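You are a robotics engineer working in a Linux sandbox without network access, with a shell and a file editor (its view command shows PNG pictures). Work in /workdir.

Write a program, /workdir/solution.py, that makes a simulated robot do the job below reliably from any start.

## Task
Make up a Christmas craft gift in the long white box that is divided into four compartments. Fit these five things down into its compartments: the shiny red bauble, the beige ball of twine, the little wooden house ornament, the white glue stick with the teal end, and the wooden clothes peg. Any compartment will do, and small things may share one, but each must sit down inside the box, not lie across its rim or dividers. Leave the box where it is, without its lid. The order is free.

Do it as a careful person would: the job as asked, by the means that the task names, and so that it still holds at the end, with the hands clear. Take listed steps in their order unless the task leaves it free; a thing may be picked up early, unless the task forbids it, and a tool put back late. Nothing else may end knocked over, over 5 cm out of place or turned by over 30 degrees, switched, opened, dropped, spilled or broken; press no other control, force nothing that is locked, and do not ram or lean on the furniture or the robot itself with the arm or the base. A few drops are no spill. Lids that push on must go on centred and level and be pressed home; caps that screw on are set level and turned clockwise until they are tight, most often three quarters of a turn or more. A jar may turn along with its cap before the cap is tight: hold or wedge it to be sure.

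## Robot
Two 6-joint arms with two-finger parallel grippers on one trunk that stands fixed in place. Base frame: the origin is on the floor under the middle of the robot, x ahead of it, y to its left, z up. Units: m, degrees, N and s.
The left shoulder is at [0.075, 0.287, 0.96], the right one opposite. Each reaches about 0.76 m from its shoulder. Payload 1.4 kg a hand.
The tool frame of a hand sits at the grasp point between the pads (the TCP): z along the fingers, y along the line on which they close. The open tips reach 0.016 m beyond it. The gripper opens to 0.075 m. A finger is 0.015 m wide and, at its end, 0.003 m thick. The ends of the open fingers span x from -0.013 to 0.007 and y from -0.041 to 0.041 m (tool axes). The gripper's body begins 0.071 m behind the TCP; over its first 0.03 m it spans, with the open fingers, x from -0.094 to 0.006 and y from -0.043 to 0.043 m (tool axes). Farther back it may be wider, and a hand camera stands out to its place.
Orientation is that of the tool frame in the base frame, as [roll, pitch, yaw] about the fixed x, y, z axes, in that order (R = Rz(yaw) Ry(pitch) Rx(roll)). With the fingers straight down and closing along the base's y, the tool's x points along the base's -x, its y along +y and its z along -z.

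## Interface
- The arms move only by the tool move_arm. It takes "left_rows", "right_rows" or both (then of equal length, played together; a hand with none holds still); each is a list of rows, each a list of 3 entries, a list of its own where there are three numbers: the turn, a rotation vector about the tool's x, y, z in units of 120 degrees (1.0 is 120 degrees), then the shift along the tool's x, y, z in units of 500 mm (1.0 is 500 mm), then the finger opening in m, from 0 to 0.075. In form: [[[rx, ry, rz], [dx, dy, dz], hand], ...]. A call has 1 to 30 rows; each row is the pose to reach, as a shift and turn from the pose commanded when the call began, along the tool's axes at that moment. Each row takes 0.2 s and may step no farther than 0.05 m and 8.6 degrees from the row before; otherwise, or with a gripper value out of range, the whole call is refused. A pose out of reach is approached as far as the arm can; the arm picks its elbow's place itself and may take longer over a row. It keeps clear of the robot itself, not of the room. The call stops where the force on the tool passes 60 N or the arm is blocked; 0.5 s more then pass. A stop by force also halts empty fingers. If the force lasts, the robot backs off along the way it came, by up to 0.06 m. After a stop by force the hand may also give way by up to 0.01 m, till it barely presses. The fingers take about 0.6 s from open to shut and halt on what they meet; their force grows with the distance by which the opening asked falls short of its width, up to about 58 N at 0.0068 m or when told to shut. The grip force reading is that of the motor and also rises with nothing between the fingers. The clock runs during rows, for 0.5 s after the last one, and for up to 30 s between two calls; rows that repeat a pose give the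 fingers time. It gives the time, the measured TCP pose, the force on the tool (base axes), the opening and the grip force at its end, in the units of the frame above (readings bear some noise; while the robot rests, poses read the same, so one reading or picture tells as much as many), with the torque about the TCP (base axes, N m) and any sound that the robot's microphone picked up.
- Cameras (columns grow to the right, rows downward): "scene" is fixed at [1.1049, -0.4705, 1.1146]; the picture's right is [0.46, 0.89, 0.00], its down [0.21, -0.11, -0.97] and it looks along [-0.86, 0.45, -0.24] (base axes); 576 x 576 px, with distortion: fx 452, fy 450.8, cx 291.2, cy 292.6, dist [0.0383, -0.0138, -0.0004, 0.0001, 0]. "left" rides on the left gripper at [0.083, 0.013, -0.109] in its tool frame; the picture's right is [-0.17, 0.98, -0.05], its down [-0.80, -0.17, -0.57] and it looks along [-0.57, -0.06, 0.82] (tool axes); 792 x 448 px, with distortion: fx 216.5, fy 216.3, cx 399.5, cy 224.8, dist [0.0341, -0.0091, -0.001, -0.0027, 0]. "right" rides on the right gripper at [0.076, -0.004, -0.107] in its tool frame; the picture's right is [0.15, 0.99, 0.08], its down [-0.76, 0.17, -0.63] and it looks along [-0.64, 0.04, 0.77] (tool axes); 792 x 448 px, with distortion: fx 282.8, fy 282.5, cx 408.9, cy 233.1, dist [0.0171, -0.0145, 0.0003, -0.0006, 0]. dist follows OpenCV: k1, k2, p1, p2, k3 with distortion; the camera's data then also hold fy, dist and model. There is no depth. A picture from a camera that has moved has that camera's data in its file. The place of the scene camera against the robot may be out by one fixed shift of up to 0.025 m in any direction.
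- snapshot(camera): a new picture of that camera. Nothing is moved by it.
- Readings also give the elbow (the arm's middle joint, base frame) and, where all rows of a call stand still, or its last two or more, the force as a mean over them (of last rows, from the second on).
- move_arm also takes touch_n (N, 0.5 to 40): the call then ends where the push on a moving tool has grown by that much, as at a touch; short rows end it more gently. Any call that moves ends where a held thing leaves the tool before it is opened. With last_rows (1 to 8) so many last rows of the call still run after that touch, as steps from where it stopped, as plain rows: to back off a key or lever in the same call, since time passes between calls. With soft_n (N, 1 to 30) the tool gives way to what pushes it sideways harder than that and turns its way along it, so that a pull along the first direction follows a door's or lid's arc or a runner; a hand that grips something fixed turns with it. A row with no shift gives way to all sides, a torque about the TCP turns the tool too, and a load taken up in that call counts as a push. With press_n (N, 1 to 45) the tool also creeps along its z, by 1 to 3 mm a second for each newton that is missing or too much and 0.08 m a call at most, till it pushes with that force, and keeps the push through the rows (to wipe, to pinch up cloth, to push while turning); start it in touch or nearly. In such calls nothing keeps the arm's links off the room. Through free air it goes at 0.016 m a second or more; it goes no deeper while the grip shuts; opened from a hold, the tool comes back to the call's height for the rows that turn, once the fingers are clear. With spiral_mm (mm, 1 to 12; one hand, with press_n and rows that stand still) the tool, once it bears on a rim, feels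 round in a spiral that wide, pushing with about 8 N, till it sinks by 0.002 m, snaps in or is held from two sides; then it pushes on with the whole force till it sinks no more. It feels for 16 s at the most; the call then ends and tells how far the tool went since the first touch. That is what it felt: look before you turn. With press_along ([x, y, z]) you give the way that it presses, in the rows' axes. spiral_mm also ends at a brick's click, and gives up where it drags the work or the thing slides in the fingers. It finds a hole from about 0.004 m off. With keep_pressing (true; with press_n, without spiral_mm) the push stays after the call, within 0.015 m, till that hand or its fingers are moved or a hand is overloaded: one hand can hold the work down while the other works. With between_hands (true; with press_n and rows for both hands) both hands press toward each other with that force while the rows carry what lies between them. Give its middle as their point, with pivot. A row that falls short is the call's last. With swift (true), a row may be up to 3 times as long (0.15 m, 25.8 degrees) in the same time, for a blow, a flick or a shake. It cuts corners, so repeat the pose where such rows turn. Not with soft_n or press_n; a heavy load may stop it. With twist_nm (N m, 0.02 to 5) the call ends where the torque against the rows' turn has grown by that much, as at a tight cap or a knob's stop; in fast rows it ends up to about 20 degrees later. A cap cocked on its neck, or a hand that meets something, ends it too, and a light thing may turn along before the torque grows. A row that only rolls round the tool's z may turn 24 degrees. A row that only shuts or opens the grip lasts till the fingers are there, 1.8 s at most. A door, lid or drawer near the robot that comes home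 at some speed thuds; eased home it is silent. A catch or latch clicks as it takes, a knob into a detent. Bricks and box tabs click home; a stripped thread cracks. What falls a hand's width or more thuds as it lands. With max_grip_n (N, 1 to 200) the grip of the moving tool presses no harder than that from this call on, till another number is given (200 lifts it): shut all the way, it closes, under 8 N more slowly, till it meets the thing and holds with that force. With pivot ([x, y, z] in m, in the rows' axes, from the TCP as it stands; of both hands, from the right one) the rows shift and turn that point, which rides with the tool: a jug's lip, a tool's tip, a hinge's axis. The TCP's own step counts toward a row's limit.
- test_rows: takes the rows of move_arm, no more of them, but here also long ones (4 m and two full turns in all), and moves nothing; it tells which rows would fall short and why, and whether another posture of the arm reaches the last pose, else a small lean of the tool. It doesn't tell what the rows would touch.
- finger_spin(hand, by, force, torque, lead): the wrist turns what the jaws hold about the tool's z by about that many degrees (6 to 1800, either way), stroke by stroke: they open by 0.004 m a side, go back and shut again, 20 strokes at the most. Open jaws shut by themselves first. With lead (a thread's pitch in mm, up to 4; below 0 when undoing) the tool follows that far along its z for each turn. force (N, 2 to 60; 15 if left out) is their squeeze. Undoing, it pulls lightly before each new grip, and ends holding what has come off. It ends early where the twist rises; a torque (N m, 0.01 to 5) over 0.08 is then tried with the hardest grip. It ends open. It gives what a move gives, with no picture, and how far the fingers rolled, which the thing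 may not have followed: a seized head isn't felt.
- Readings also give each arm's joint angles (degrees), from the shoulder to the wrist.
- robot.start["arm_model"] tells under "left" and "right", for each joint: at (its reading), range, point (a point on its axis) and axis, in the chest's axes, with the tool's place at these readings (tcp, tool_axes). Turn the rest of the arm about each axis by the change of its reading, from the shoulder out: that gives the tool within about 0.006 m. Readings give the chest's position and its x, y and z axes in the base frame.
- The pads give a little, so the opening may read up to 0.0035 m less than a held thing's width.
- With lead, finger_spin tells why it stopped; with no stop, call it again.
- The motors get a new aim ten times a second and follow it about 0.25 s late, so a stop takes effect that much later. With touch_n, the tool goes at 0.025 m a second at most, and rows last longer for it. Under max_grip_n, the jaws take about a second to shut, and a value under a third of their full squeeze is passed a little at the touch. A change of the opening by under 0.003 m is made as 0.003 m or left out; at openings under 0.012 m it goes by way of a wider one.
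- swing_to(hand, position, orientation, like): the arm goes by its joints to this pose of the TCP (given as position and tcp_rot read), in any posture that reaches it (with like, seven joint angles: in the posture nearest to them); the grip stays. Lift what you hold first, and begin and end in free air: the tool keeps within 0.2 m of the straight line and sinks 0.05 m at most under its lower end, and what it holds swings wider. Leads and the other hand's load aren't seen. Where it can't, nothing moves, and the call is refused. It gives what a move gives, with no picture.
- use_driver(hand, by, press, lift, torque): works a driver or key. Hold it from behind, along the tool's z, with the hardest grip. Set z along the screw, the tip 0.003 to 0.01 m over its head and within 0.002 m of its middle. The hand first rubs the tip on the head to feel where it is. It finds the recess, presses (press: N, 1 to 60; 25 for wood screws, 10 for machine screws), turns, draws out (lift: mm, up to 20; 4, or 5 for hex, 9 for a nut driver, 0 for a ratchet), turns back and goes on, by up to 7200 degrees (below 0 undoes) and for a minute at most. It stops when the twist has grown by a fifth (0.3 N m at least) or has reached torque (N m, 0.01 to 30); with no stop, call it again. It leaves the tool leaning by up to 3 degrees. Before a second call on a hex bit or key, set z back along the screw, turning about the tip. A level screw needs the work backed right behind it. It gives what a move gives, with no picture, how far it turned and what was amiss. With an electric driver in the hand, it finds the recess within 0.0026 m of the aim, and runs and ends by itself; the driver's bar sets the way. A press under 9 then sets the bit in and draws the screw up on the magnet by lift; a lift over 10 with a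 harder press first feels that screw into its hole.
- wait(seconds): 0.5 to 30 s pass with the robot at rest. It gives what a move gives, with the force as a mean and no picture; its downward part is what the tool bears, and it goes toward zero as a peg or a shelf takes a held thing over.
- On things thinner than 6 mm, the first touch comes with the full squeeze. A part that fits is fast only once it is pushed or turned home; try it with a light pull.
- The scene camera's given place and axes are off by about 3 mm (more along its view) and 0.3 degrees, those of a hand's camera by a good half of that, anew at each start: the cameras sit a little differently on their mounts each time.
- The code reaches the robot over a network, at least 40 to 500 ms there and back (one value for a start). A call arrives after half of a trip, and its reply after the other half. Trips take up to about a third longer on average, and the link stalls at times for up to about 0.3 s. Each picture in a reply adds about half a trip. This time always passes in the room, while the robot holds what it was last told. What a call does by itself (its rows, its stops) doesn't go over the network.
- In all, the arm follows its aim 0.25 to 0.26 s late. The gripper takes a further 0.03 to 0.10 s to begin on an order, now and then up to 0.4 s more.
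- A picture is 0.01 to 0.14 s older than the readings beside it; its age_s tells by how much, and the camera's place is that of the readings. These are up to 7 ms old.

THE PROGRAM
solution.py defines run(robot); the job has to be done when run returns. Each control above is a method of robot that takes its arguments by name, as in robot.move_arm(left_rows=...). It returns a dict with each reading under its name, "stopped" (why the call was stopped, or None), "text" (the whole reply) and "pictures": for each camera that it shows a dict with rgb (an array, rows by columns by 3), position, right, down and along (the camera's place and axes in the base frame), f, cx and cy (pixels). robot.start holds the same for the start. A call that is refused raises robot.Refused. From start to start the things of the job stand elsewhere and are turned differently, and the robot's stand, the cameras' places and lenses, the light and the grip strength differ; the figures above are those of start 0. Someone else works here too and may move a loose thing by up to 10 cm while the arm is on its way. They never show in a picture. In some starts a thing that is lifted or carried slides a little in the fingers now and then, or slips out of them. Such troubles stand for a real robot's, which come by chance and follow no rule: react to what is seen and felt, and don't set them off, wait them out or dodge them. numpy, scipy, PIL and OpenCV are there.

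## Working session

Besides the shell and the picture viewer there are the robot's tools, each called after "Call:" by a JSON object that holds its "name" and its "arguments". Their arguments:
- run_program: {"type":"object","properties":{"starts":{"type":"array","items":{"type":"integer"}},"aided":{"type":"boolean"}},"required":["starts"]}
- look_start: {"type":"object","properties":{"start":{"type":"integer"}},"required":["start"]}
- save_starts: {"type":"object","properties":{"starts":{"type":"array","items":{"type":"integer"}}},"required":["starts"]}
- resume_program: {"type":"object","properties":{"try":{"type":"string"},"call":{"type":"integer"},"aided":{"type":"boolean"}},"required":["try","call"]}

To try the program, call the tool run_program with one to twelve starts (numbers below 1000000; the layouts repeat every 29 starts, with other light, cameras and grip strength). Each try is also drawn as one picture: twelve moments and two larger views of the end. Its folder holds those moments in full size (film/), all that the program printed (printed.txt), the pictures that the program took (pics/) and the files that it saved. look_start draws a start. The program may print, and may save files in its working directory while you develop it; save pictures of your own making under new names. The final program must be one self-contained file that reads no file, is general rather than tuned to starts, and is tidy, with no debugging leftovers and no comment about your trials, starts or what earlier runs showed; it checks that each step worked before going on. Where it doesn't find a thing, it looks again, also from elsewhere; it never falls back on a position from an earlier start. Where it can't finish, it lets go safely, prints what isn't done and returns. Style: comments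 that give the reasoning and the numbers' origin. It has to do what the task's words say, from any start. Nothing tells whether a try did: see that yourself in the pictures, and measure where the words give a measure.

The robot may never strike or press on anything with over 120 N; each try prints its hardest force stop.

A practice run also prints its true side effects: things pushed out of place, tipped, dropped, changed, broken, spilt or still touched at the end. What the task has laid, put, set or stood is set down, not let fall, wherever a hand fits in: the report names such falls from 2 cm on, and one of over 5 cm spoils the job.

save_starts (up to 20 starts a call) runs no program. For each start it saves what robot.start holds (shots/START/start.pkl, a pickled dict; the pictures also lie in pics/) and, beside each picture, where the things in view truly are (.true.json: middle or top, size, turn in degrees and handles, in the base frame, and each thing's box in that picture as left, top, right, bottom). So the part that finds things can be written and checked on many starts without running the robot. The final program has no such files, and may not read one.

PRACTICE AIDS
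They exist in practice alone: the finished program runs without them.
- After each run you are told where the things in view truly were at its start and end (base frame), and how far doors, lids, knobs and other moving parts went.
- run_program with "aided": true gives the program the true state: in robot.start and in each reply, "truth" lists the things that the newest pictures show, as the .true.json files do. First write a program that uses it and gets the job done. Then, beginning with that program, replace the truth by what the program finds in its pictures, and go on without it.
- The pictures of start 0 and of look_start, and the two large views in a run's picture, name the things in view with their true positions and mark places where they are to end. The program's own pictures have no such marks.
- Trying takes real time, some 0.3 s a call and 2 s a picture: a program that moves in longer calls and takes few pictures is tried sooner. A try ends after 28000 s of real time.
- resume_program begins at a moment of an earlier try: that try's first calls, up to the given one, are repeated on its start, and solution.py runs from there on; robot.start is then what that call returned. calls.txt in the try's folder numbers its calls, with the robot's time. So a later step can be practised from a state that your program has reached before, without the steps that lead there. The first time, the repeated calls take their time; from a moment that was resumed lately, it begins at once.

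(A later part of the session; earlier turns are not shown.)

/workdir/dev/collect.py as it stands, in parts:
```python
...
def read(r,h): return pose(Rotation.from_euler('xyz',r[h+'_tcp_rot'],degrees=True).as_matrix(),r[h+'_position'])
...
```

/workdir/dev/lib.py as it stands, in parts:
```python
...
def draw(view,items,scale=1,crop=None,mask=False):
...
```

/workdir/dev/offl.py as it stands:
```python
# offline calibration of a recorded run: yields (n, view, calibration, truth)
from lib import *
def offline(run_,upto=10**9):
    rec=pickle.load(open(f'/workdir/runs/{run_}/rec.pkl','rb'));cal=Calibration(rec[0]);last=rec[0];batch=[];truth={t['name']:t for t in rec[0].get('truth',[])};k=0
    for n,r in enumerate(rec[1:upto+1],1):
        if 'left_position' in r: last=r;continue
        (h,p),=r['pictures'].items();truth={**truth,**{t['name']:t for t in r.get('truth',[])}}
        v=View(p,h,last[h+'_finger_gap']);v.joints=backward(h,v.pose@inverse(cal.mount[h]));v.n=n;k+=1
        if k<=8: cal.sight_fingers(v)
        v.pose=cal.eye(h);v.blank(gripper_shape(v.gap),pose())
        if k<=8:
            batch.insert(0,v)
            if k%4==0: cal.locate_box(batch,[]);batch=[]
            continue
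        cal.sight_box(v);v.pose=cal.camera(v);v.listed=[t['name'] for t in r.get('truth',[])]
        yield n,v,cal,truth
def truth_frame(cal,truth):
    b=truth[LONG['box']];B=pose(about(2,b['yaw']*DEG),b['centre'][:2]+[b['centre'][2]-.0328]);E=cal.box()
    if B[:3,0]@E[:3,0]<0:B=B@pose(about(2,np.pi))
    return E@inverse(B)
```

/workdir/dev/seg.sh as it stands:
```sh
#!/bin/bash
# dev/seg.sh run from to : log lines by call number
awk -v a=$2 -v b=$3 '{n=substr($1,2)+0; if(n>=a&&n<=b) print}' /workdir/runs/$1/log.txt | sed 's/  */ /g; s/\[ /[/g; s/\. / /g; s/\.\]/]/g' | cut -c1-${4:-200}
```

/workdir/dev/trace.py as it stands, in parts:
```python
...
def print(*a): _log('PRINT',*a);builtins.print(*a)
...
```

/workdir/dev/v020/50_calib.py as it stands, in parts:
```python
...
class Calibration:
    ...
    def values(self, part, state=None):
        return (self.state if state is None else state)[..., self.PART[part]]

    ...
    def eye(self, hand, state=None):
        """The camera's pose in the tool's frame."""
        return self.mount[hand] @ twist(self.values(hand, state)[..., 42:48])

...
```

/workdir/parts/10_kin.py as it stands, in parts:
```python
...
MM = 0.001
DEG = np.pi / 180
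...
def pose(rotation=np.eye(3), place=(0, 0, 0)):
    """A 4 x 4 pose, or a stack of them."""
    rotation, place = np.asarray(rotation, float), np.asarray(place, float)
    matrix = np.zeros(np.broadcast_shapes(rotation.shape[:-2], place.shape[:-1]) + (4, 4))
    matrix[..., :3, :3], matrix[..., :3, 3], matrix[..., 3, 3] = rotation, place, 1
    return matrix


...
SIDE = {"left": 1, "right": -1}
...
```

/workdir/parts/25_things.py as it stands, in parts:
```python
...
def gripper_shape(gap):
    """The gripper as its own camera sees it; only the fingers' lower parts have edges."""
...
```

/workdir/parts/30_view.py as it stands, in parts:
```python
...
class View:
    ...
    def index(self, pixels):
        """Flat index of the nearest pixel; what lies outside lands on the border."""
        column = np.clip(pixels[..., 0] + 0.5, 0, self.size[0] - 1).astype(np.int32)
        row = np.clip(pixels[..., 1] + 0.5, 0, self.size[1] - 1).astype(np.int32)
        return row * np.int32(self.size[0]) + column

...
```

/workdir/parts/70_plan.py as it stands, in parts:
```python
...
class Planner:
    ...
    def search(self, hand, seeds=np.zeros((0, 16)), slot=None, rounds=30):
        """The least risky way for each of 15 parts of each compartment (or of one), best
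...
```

View /tmp/m.png

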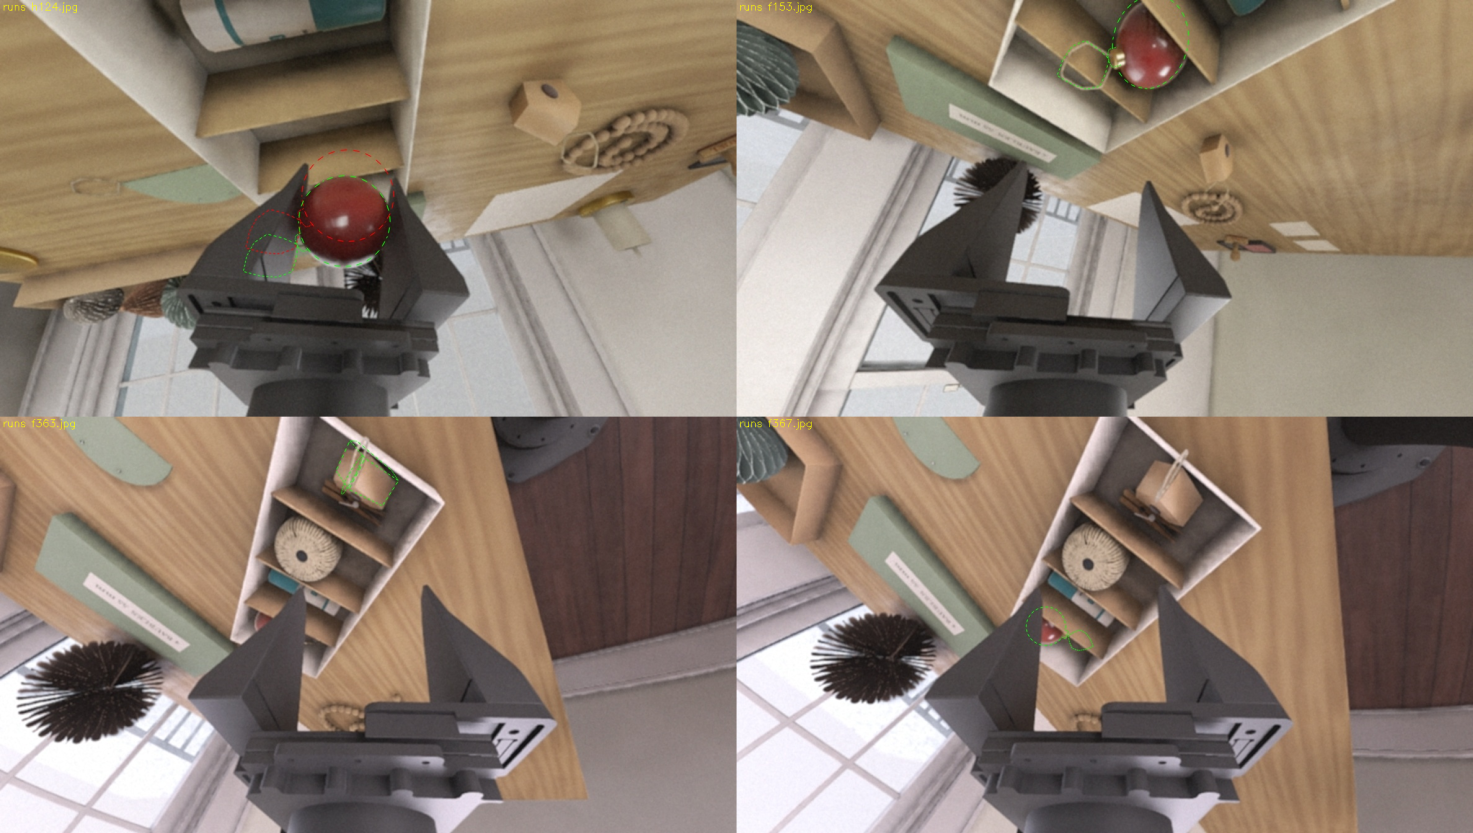

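```bash
cd /workdir && python - <<'E'
import cv2,numpy as np
R='runs/024_start109/'
ims=[cv2.imread(R+f)[0:480,330:860] for f in ('h156.jpg','h199.jpg','h268.jpg','b156.jpg','b199.jpg','b268.jpg')]
cv2.imwrite('/tmp/m.png',np.vstack([np.hstack(ims[:3]),np.hstack(ims[3:])]))
E
dev/seg.sh 024_start109 163 210 130 | grep " mv " | awk 'NR<13||NR>34'; dev/seg.sh 024_start106 112 123 130 | grep -E "mv|grip"
```

```text
[163 300s] mv l at [-33.2 8.9 112.5] err [-4.9 -0.2 -5.4] F [-0.9, 1.6, -2.9] gap 60.7 trim [0.4 -2.1 4.3] j3 31
[164 301s] mv l at [-29.6 8.6 117.4] err [-1.3 -0.5 -0.5] F [-7.0, 8.6, -2.5] gap 60.7 trim [2.3 -1.2 7.6] j3 29
[165 302s] mv l at [-29.4 9.1 119.3] err [-1.1 -0.1 1.3] F [-4.7, 6.0, -1.6] gap 60.7 trim [2.7 -0.8 7.6] j3 29
[166 302s] mv l at [-32 7.7 111.8] err [-2.7 -1.4 2.6] F [6.5, -9.8, -0.7] gap 60.7 trim [3.1 -0.6 7.6] j3 32
[167 304s] mv l at [-26.6 10.8 101.1] err [2.6 1.6 2.1] F [-5.9, 8.4, -2.6] gap 60.7 trim [3.9 0.4 6 ] j3 30
[168 304s] mv l at [-28.6 8.1 86.3] err [0.4 -1.1 -2.6] F [5.2, -5.2, 0.3] gap 60.7 trim [3.1 -0.6 4.9] j3 30
[169 305s] mv l at [-31 9.7 73.7] err [-2.2 0.5 -5.1] F [-7.0, 9.0, -0.7] gap 60.7 trim [2.7 -0.3 6.7] j3 33
[170 306s] mv l at [-31.1 9.2 73.1] err [-2.4 0 4.5] F [0.1, -1.7, 1.7] gap 60.7 trim [3.6 -0.1 8 ] j3 34
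[171 307s] mv l at [-31.9 8.8 72 ] err [-3.4 -0.3 13.6] F [-1.3, -1.3, 7.5] gap 60.7 trim [4.4 0.3 5.5] j3 34
[172 308s] mv l at [-31.5 8.7 71.5] err [-3 -0.4 13.1] F [-1.7, -0.1, 8.2] gap 60.7 trim [5.4 1 -2.5] j3 34
[173 308s] mv l at [-32.4 8.4 71.3] err [-3.9 -0.8 12.8] F [1.8, -6.9, 10.2] gap 60.7 trim [6.4 1.7 -8 ] j3 35
[174 309s] mv l at [-29.2 8.8 73.9] err [3.3 0.4 5.6] F [-2.5, 4.5, -0.2] gap 60.7 trim [3.1 -0.6 7.6] j3 31
[198 334s] mv l at [-29.4 8.4 115.9] err [2.9 -0.8 -1.6] F [-5.6, 8.0, -1.9] gap 60.7 trim [4.4 -0.2 5.7] j3 30
[200 335s] mv l at [-31.6 10.2 115 ] err [0.6 0.9 -2.6] F [-0.5, 1.1, -2.0] gap 60.7 trim [3.2 -0.4 5.7] j3 33
[201 336s] mv l at [-28.4 8.3 112.2] err [3.3 -1.7 6.7] F [-0.3, 0.6, 0.2] gap 60.7 trim [3.1 -0.8 7.2] j3 26
[202 337s] mv l at [-32.9 10.3 104.1] err [-1.2 0.3 -1.4] F [-1.1, 2.2, -1.9] gap 60.7 trim [1.5 -0.7 3.3] j3 30
[203 338s] mv l at [-34.7 9.6 91.5] err [-2.9 -0.3 -4.4] F [5.9, -9.9, -0.8] gap 60.7 trim [1.9 -0.5 4.4] j3 35
[204 338s] mv l at [-31.8 11 81.5] err [0.1 1.2 -4.8] F [-3.3, 4.0, -0.1] gap 60.7 trim [2.9 0.1 7.3] j3 36
[205 339s] mv l at [-31.2 9.6 80 ] err [0.8 0 3.2] F [1.3, -2.4, 1.2] gap 60.7 trim [3 -0.4 8 ] j3 36
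[206 340s] mv l at [-29.7 8.2 73.5] err [2.3 -1.3 6.4] F [0.4, -0.1, 0.9] gap 60.7 trim [2.6 -0.5 6.2] j3 36
[207 341s] mv l at [-32.6 8.3 73.7] err [-0.5 -1.3 6.5] F [0.2, -0.4, 0.5] gap 60.7 trim [1.5 -0.4 2.4] j3 39
[208 342s] mv l at [-32.5 8.1 73.8] err [-0.5 -1.5 6.6] F [4.5, -6.8, 3.0] gap 60.7 trim [1.4 0.2 -1.5] j3 38
[209 342s] mv l at [-29.5 8.5 74.9] err [3.1 0.4 4.1] F [-4.6, 6.6, -2.1] gap 60.7 trim [3.1 -0.8 7.2] j3 36
[210 345s] mv l at [-28.9 7.2 149.7] err [0.6 -1.2 -2.1] F [-1.2, 2.6, -3.1] gap 60.3 trim [3.1 -0.8 7.2] j3 29
[113 270s] mv r at [-124.4 -118.7 80.8] err [-0.8 0.5 1.4] F [8.4, 0.4, -2.0] gap 74.9 trim [-4.7 0.1 3.5] j3 49
[114 270s] mv r at [-129.7 -121 72.5] err [-4.3 -0.7 2 ] F [11.1, 0.9, -1.4] gap 74.9 trim [-4.4 -0.1 2.7] j3 53
[115 271s] mv r at [-128.6 -121.6 62.1] err [-2.2 0.4 1.9] F [0.2, 1.0, 1.7] gap 74.9 trim [-2.7 0.4 1.5] j3 54
[116 272s] mv r at [-128.8 -124.6 49.1] err [-1.3 -1.1 -0.8] F [1.1, 0.6, 2.0] gap 74.9 trim [-1.8 0.3 0.4] j3 55
[117 273s] mv r at [-130.7 -125.2 40 ] err [-2.3 -0.1 0.3] F [0.8, 0.8, 1.4] gap 74.9 trim [-1.3 0.8 0.9] j3 57
[118 274s] mv r at [-132.2 -125.2 27.9] err [-2.8 1.5 -1.4] F [-13.8, -1.7, 1.7] gap 74.9 trim [-0.4 0.9 0.7] j3 58
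[119 277s] grip 0.0 gap 52.8 15.8 at [-133.7 -126.8 23.7]
[120 280s] mv r at [-130.5 -127 146.2] err [3.2 -0.2 -2.4] F [-1.3, 0.1, -1.9] gap 52.8 trim [0.8 0.3 1.6] j3 54
[121 284s] mv r at [25.5 22.6 139.3] err [-0.4 0.4 -5.2] F [5.6, 1.9, 0.5] gap 52.8 trim [0.8 0.3 1.6] j3 33
[122 285s] mv r at [26.2 24.2 126.8] err [0.4 1.8 1.6] F [-0.2, 1.1, 0.6] gap 52.8 trim [0.8 0.3 1.6] j3 27
[123 286s] mv r at [25.1 22.5 102.2] err [-0.8 0.2 -8.8] F [4.1, 1.5, 1.3] gap 52.8 trim [0.7 -0.4 0.5] j3 29
```

View /tmp/m.png

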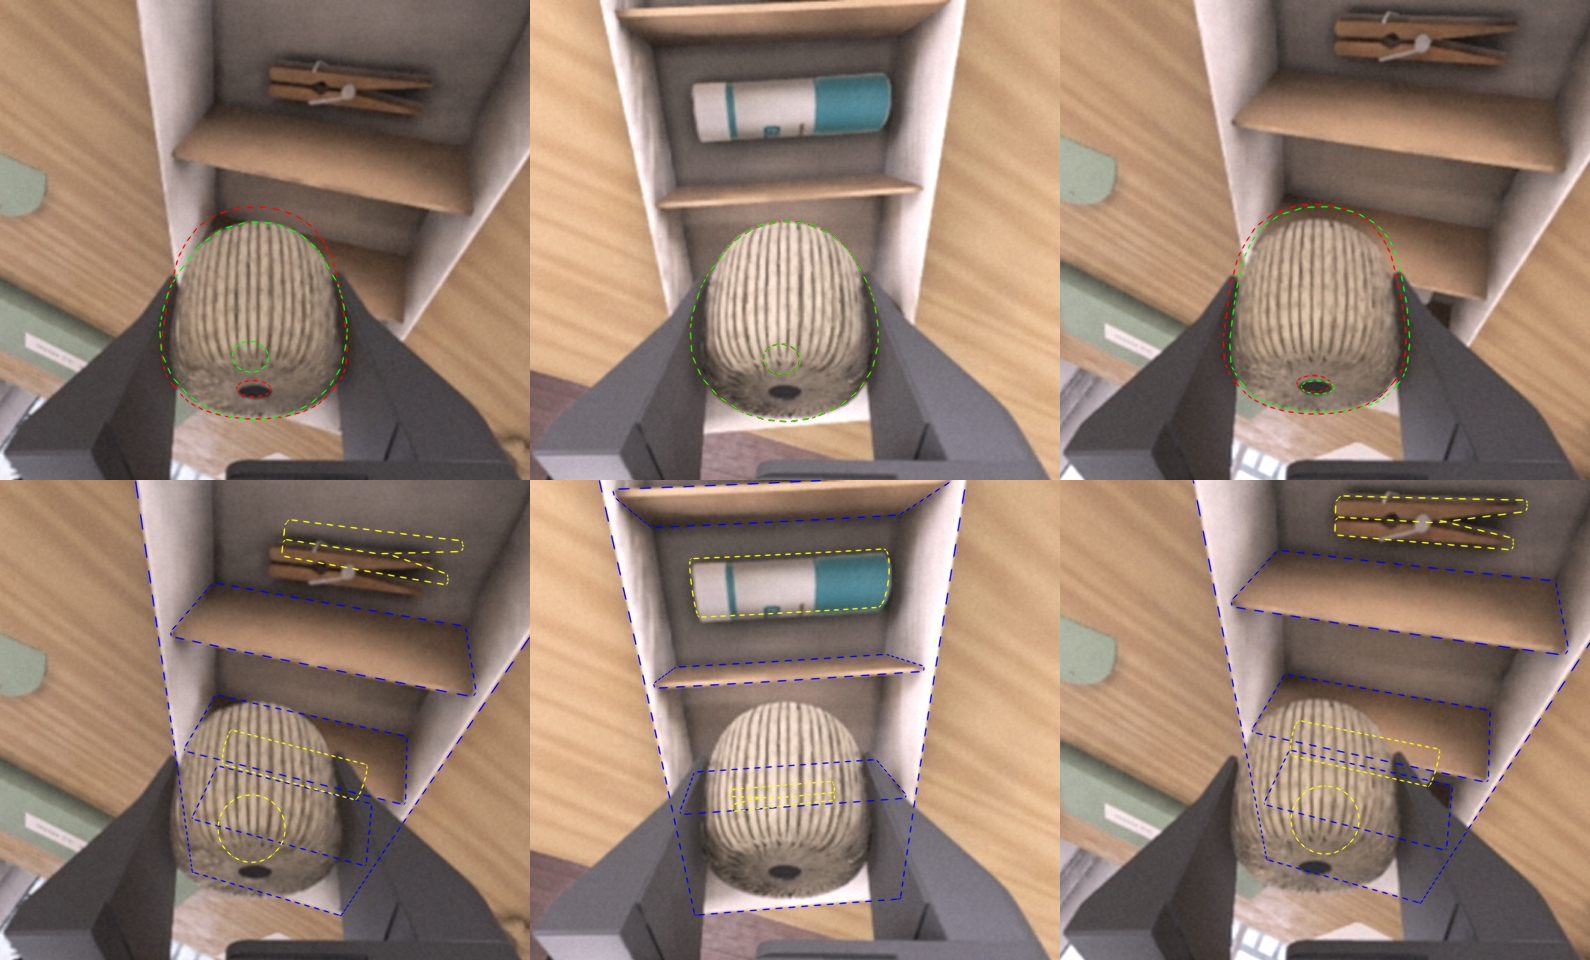

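```bash
cd /workdir/dev && cat > tw4.py <<'E'
import re,glob,cv2,numpy as np,os
ims=[]
for d in sorted(glob.glob('/workdir/runs/0*/log.txt')):
    if int(d[14:17]) not in (19,21,24): continue
    L=open(d).read().splitlines()
    for i,l in enumerate(L):
        if 'held ball of twine' in l:
            h=[x for x in L[max(0,i-4):i] if 'in hand' in x][-1];n=int(re.search(r'pic (\d+)',h).group(1));print(d[14:-8],re.sub(' +',' ',h[h.index('pic'):]))
            im=cv2.imread(d[:-7]+f'h{n:03d}.jpg');g=(im[...,1].astype(int)-im[...,2]>90)&(im[...,1].astype(int)-im[...,0]>90);y,x=np.nonzero(g);cx,cy=int(np.median(x)),int(np.median(y))
            im=cv2.warpAffine(im,np.float32([[1,0,130-cx],[0,1,170-cy]]),(260,320));cv2.putText(im,d[23:-8],(2,14),0,.5,(0,255,255));ims.append(im);break
cv2.imwrite('/tmp/m.png',np.vstack([np.hstack(ims[i:i+6]) for i in (0,6,12)]))
E
python tw4.py
```

```text
019_start71 pic 166 1.06 seen 1.00 moved [-3.9 -0. 3.5] [-1.5 0.5 -0.6]
019_start73 pic 152 1.03 seen 1.00 moved [-3.9 0.1 3. ] [0.2 0.4 0.3]
019_start76 pic 172 1.20 seen 1.00 moved [ 2.9 -0.1 1. ] [-0.2 0.9 0.7]
019_start83 pic 157 1.01 seen 1.00 moved [ 0.2 0.3 -0.4] [-0.1 1.6 0. ]
019_start93 pic 182 1.42 seen 1.00 moved [-0.6 -0.1 -0.2] [ 0.6 1.7 -0.2]
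019_start94 pic 149 0.87 seen 1.00 moved [-0.1 -0.3 -1.7] [-1.8 -4.9 2.3]
021_start100 pic 169 1.30 seen 1.00 moved [-0. -0.1 -0.1] [-1. 0.8 -1.5]
021_start101 pic 230 1.03 seen 1.00 moved [-2.8 -0.2 -1.7] [-0.6 0.4 -1.8]
021_start102 pic 170 1.31 seen 1.00 moved [-0.6 -0.2 -0.3] [-1.1 -0.7 -0.1]
021_start103 pic 145 1.39 seen 1.00 moved [-1.1 -0.1 0.2] [-0.7 0.9 -1.9]
021_start104 pic 153 0.69 seen 1.00 moved [-2.5 1.1 2.4] [-1.1 1.4 1.6]
021_start105 pic 184 1.19 seen 1.00 moved [ 1.3 0.1 -0.2] [-1.5 1.1 -1.3]
024_start106 pic 177 1.48 seen 1.00 moved [ 0.3 -0.1 -0.4] [ 0.3 -0.2 1.1]
024_start107 pic 160 0.91 seen 1.00 moved [-3.4 0.2 3.7] [-0.5 2.4 -0.2]
024_start108 pic 160 1.28 seen 1.00 moved [ 0.5 -0. -0.5] [-1.2 0.2 -1.5]
024_start109 pic 156 0.61 seen 1.00 moved [-1.4 0.2 2.4] [ -1.3 -26.2 1.8]
024_start110 pic 159 1.18 seen 1.00 moved [-2.1 -0.5 3. ] [-1. 1.7 -1. ]
024_start111 pic 188 1.14 seen 1.00 moved [-2.7 0.1 3.2] [-1.3 0.3 -0.4]
```

View /tmp/m.png

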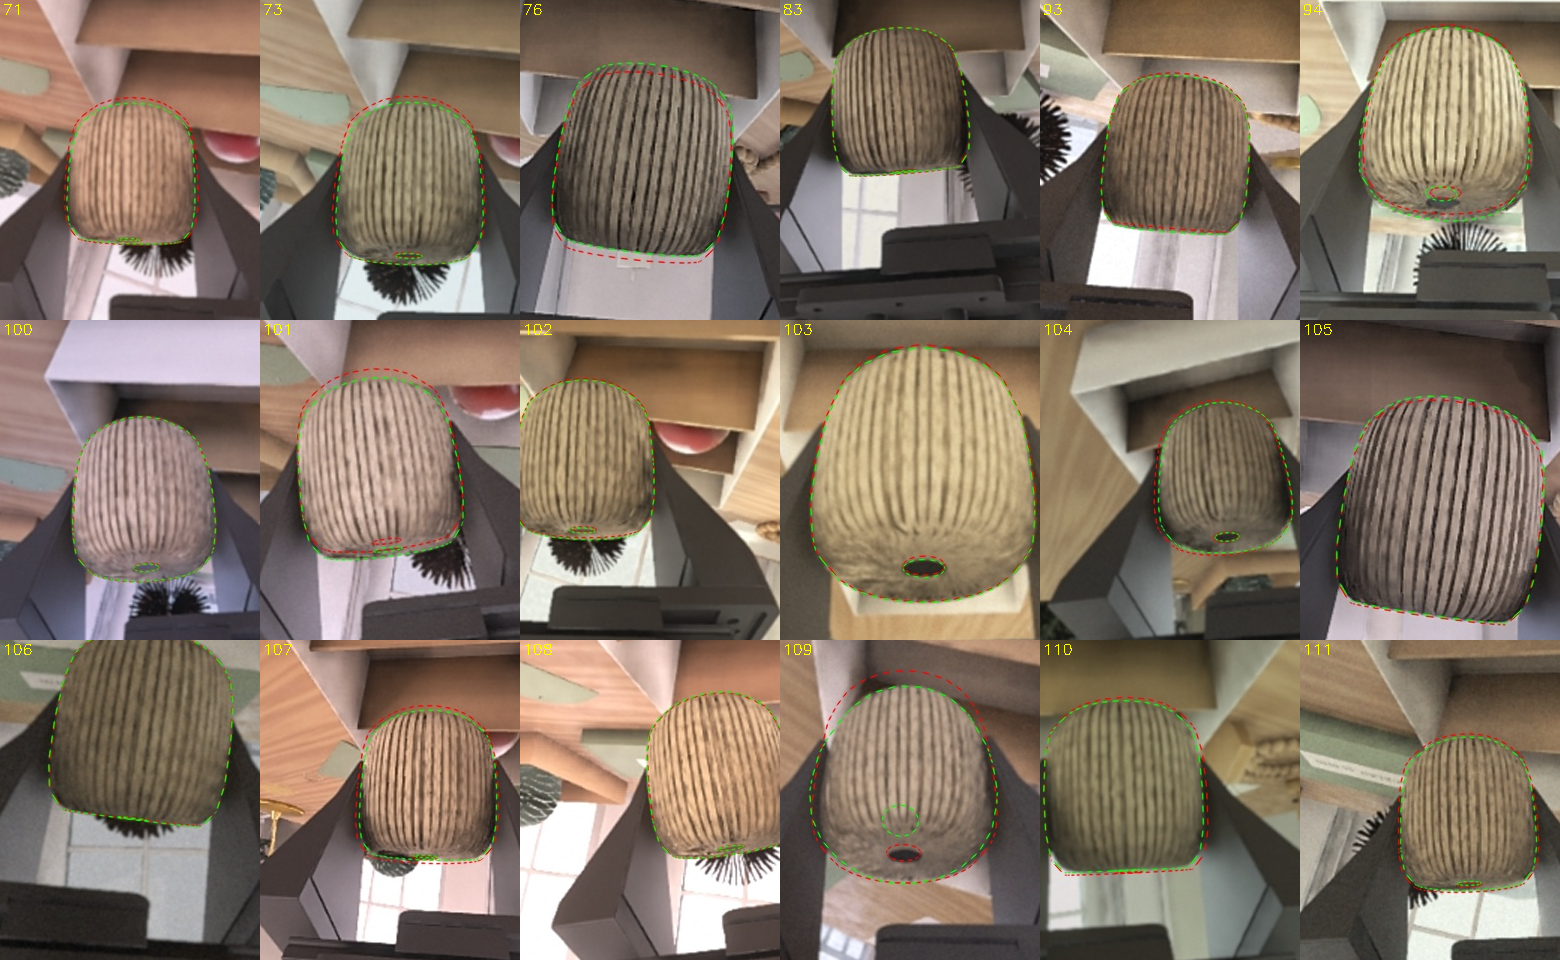

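```bash
cd /workdir/dev && cat > cal1.py <<'E'
from offl import *
for run_ in sys.argv[1:]:
    for n,v,cal,truth in offline(run_,270):
        if run_.endswith('109') and n in(136,141,156): print(n,cal.values('box')/[MM,MM,MM,DEG])
        if run_.endswith('109') and n==141:
            v.pose=cal.eye(v.hand);im=draw(v,[(gripper_shape(v.gap),pose(),(0,255,0))],2)[100:700,400:1200];f=cv2.imread('/workdir/runs/024_start109/f141.jpg')[:600,200:1000];cv2.imwrite('/tmp/m.png',np.hstack([im,f]))
    for h in SIDE: z=(cal.values(h)-cal.USUAL)/cal.ARM_SPREAD;print(run_,h,'mount',cal.values(h)[42:48]/np.repeat([MM,DEG],3),'big',{int(i):round(float(z[i]),1) for i in np.nonzero(abs(z)>2)[0]})
E
python cal1.py 024_start109 024_start107 & python cal1.py 024_start106 024_start111; wait; cd ..; grep -E "find ball" runs/024_start109/log.txt | sed 's/  */ /g' | cut -c1-120
```

```text
136 [497.73 -78.63 766.17  22.15]
141 [494.22 -78.08 768.18  22.13]
156 [494.22 -78.08 768.18  22.13]
024_start109 left mount [2.64 2.73 8.3  0.08 0.05 0.09] big {28: 2.4, 33: 2.1, 44: 3.3}
024_start109 right mount [ 1.57 -2.7   3.07 -0.22 -0.12 -0.06] big {}
024_start107 left mount [ 1.09  1.38  3.45 -0.05  0.04  0.14] big {}
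024_start107 right mount [ 1.41  0.63 -0.28 -0.    0.07 -0.02] big {}
024_start106 left mount [2.43 1.37 4.42 0.01 0.03 0.12] big {}
024_start106 right mount [ 1.11 -0.6   2.53  0.11  0.12  0.03] big {}
024_start111 left mount [ 1.08  2.29  1.45 -0.19 -0.07  0.07] big {33: 2.1}
024_start111 right mount [-0.18  0.78  2.98  0.06  0.13  0.01] big {}
[18 35s] find ball of twine [9, 7, 5, 3, 18, 16, 14, 12] () -> 1.30 [110. 201. 29.8] rpy[ -0. 0. -21.] 3s
[136 263s] find ball of twine [136] (0.02, 0.45) -> 1.32 [110.4 200.3 29.4] rpy[ -0. 0. -24.] 0s
[136 263s] find ball of twine [136] (0.02, 0.45) -> 1.32 [110.4 200.3 29.3] rpy[ -0. 0. -23.] 0s
[141 268s] find ball of twine [141] (0.02, 0.45) -> 1.23 [107.4 196.1 28.4] rpy[ 0. 0. -26.] 0s
[141 268s] find ball of twine [136, 141] (0.02, 0.45) -> 1.17 [110.3 198.7 31. ] rpy[ 0. -0. -26.] 0s
[244 383s] find ball of twine [244] (0.042, 0.75) -> 1.47 [109.9 196.5 29.1] rpy[ -0. 0. -22.] 0s
[246 392s] find ball of twine [246] (0.02, 0.45) -> 1.32 [112.6 196.2 27.6] rpy[ -0. 0. -24.] 0s
[246 392s] find ball of twine [246] (0.02, 0.45) -> 1.32 [112.5 196.2 27.6] rpy[ -0. 0. -24.] 0s
[251 396s] find ball of twine [251] (0.02, 0.45) -> 1.20 [113.3 195.8 29.9] rpy[ 0. -0. -28.] 0s
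[251 396s] find ball of twine [246, 251] (0.02, 0.45) -> 1.24 [114.1 196.4 30.1] rpy[ 0. -0. -26.] 0s
[316 464s] find ball of twine [316] (0.042, 0.75) -> 1.43 [-33.1 -18.8 33.9] rpy[ -0. -0. -21.] 0s
[369 592s] find ball of twine [369] (0.021, 0.75) -> 0.17 [-33.1 -18.8 33.9] rpy[ -0. -0. -21.] 0s
[371 594s] find ball of twine [371] (0.126, 0.75) -> 1.48 [-32.6 -18.8 33.8] rpy[ 0. -0. -21.] 0s
```

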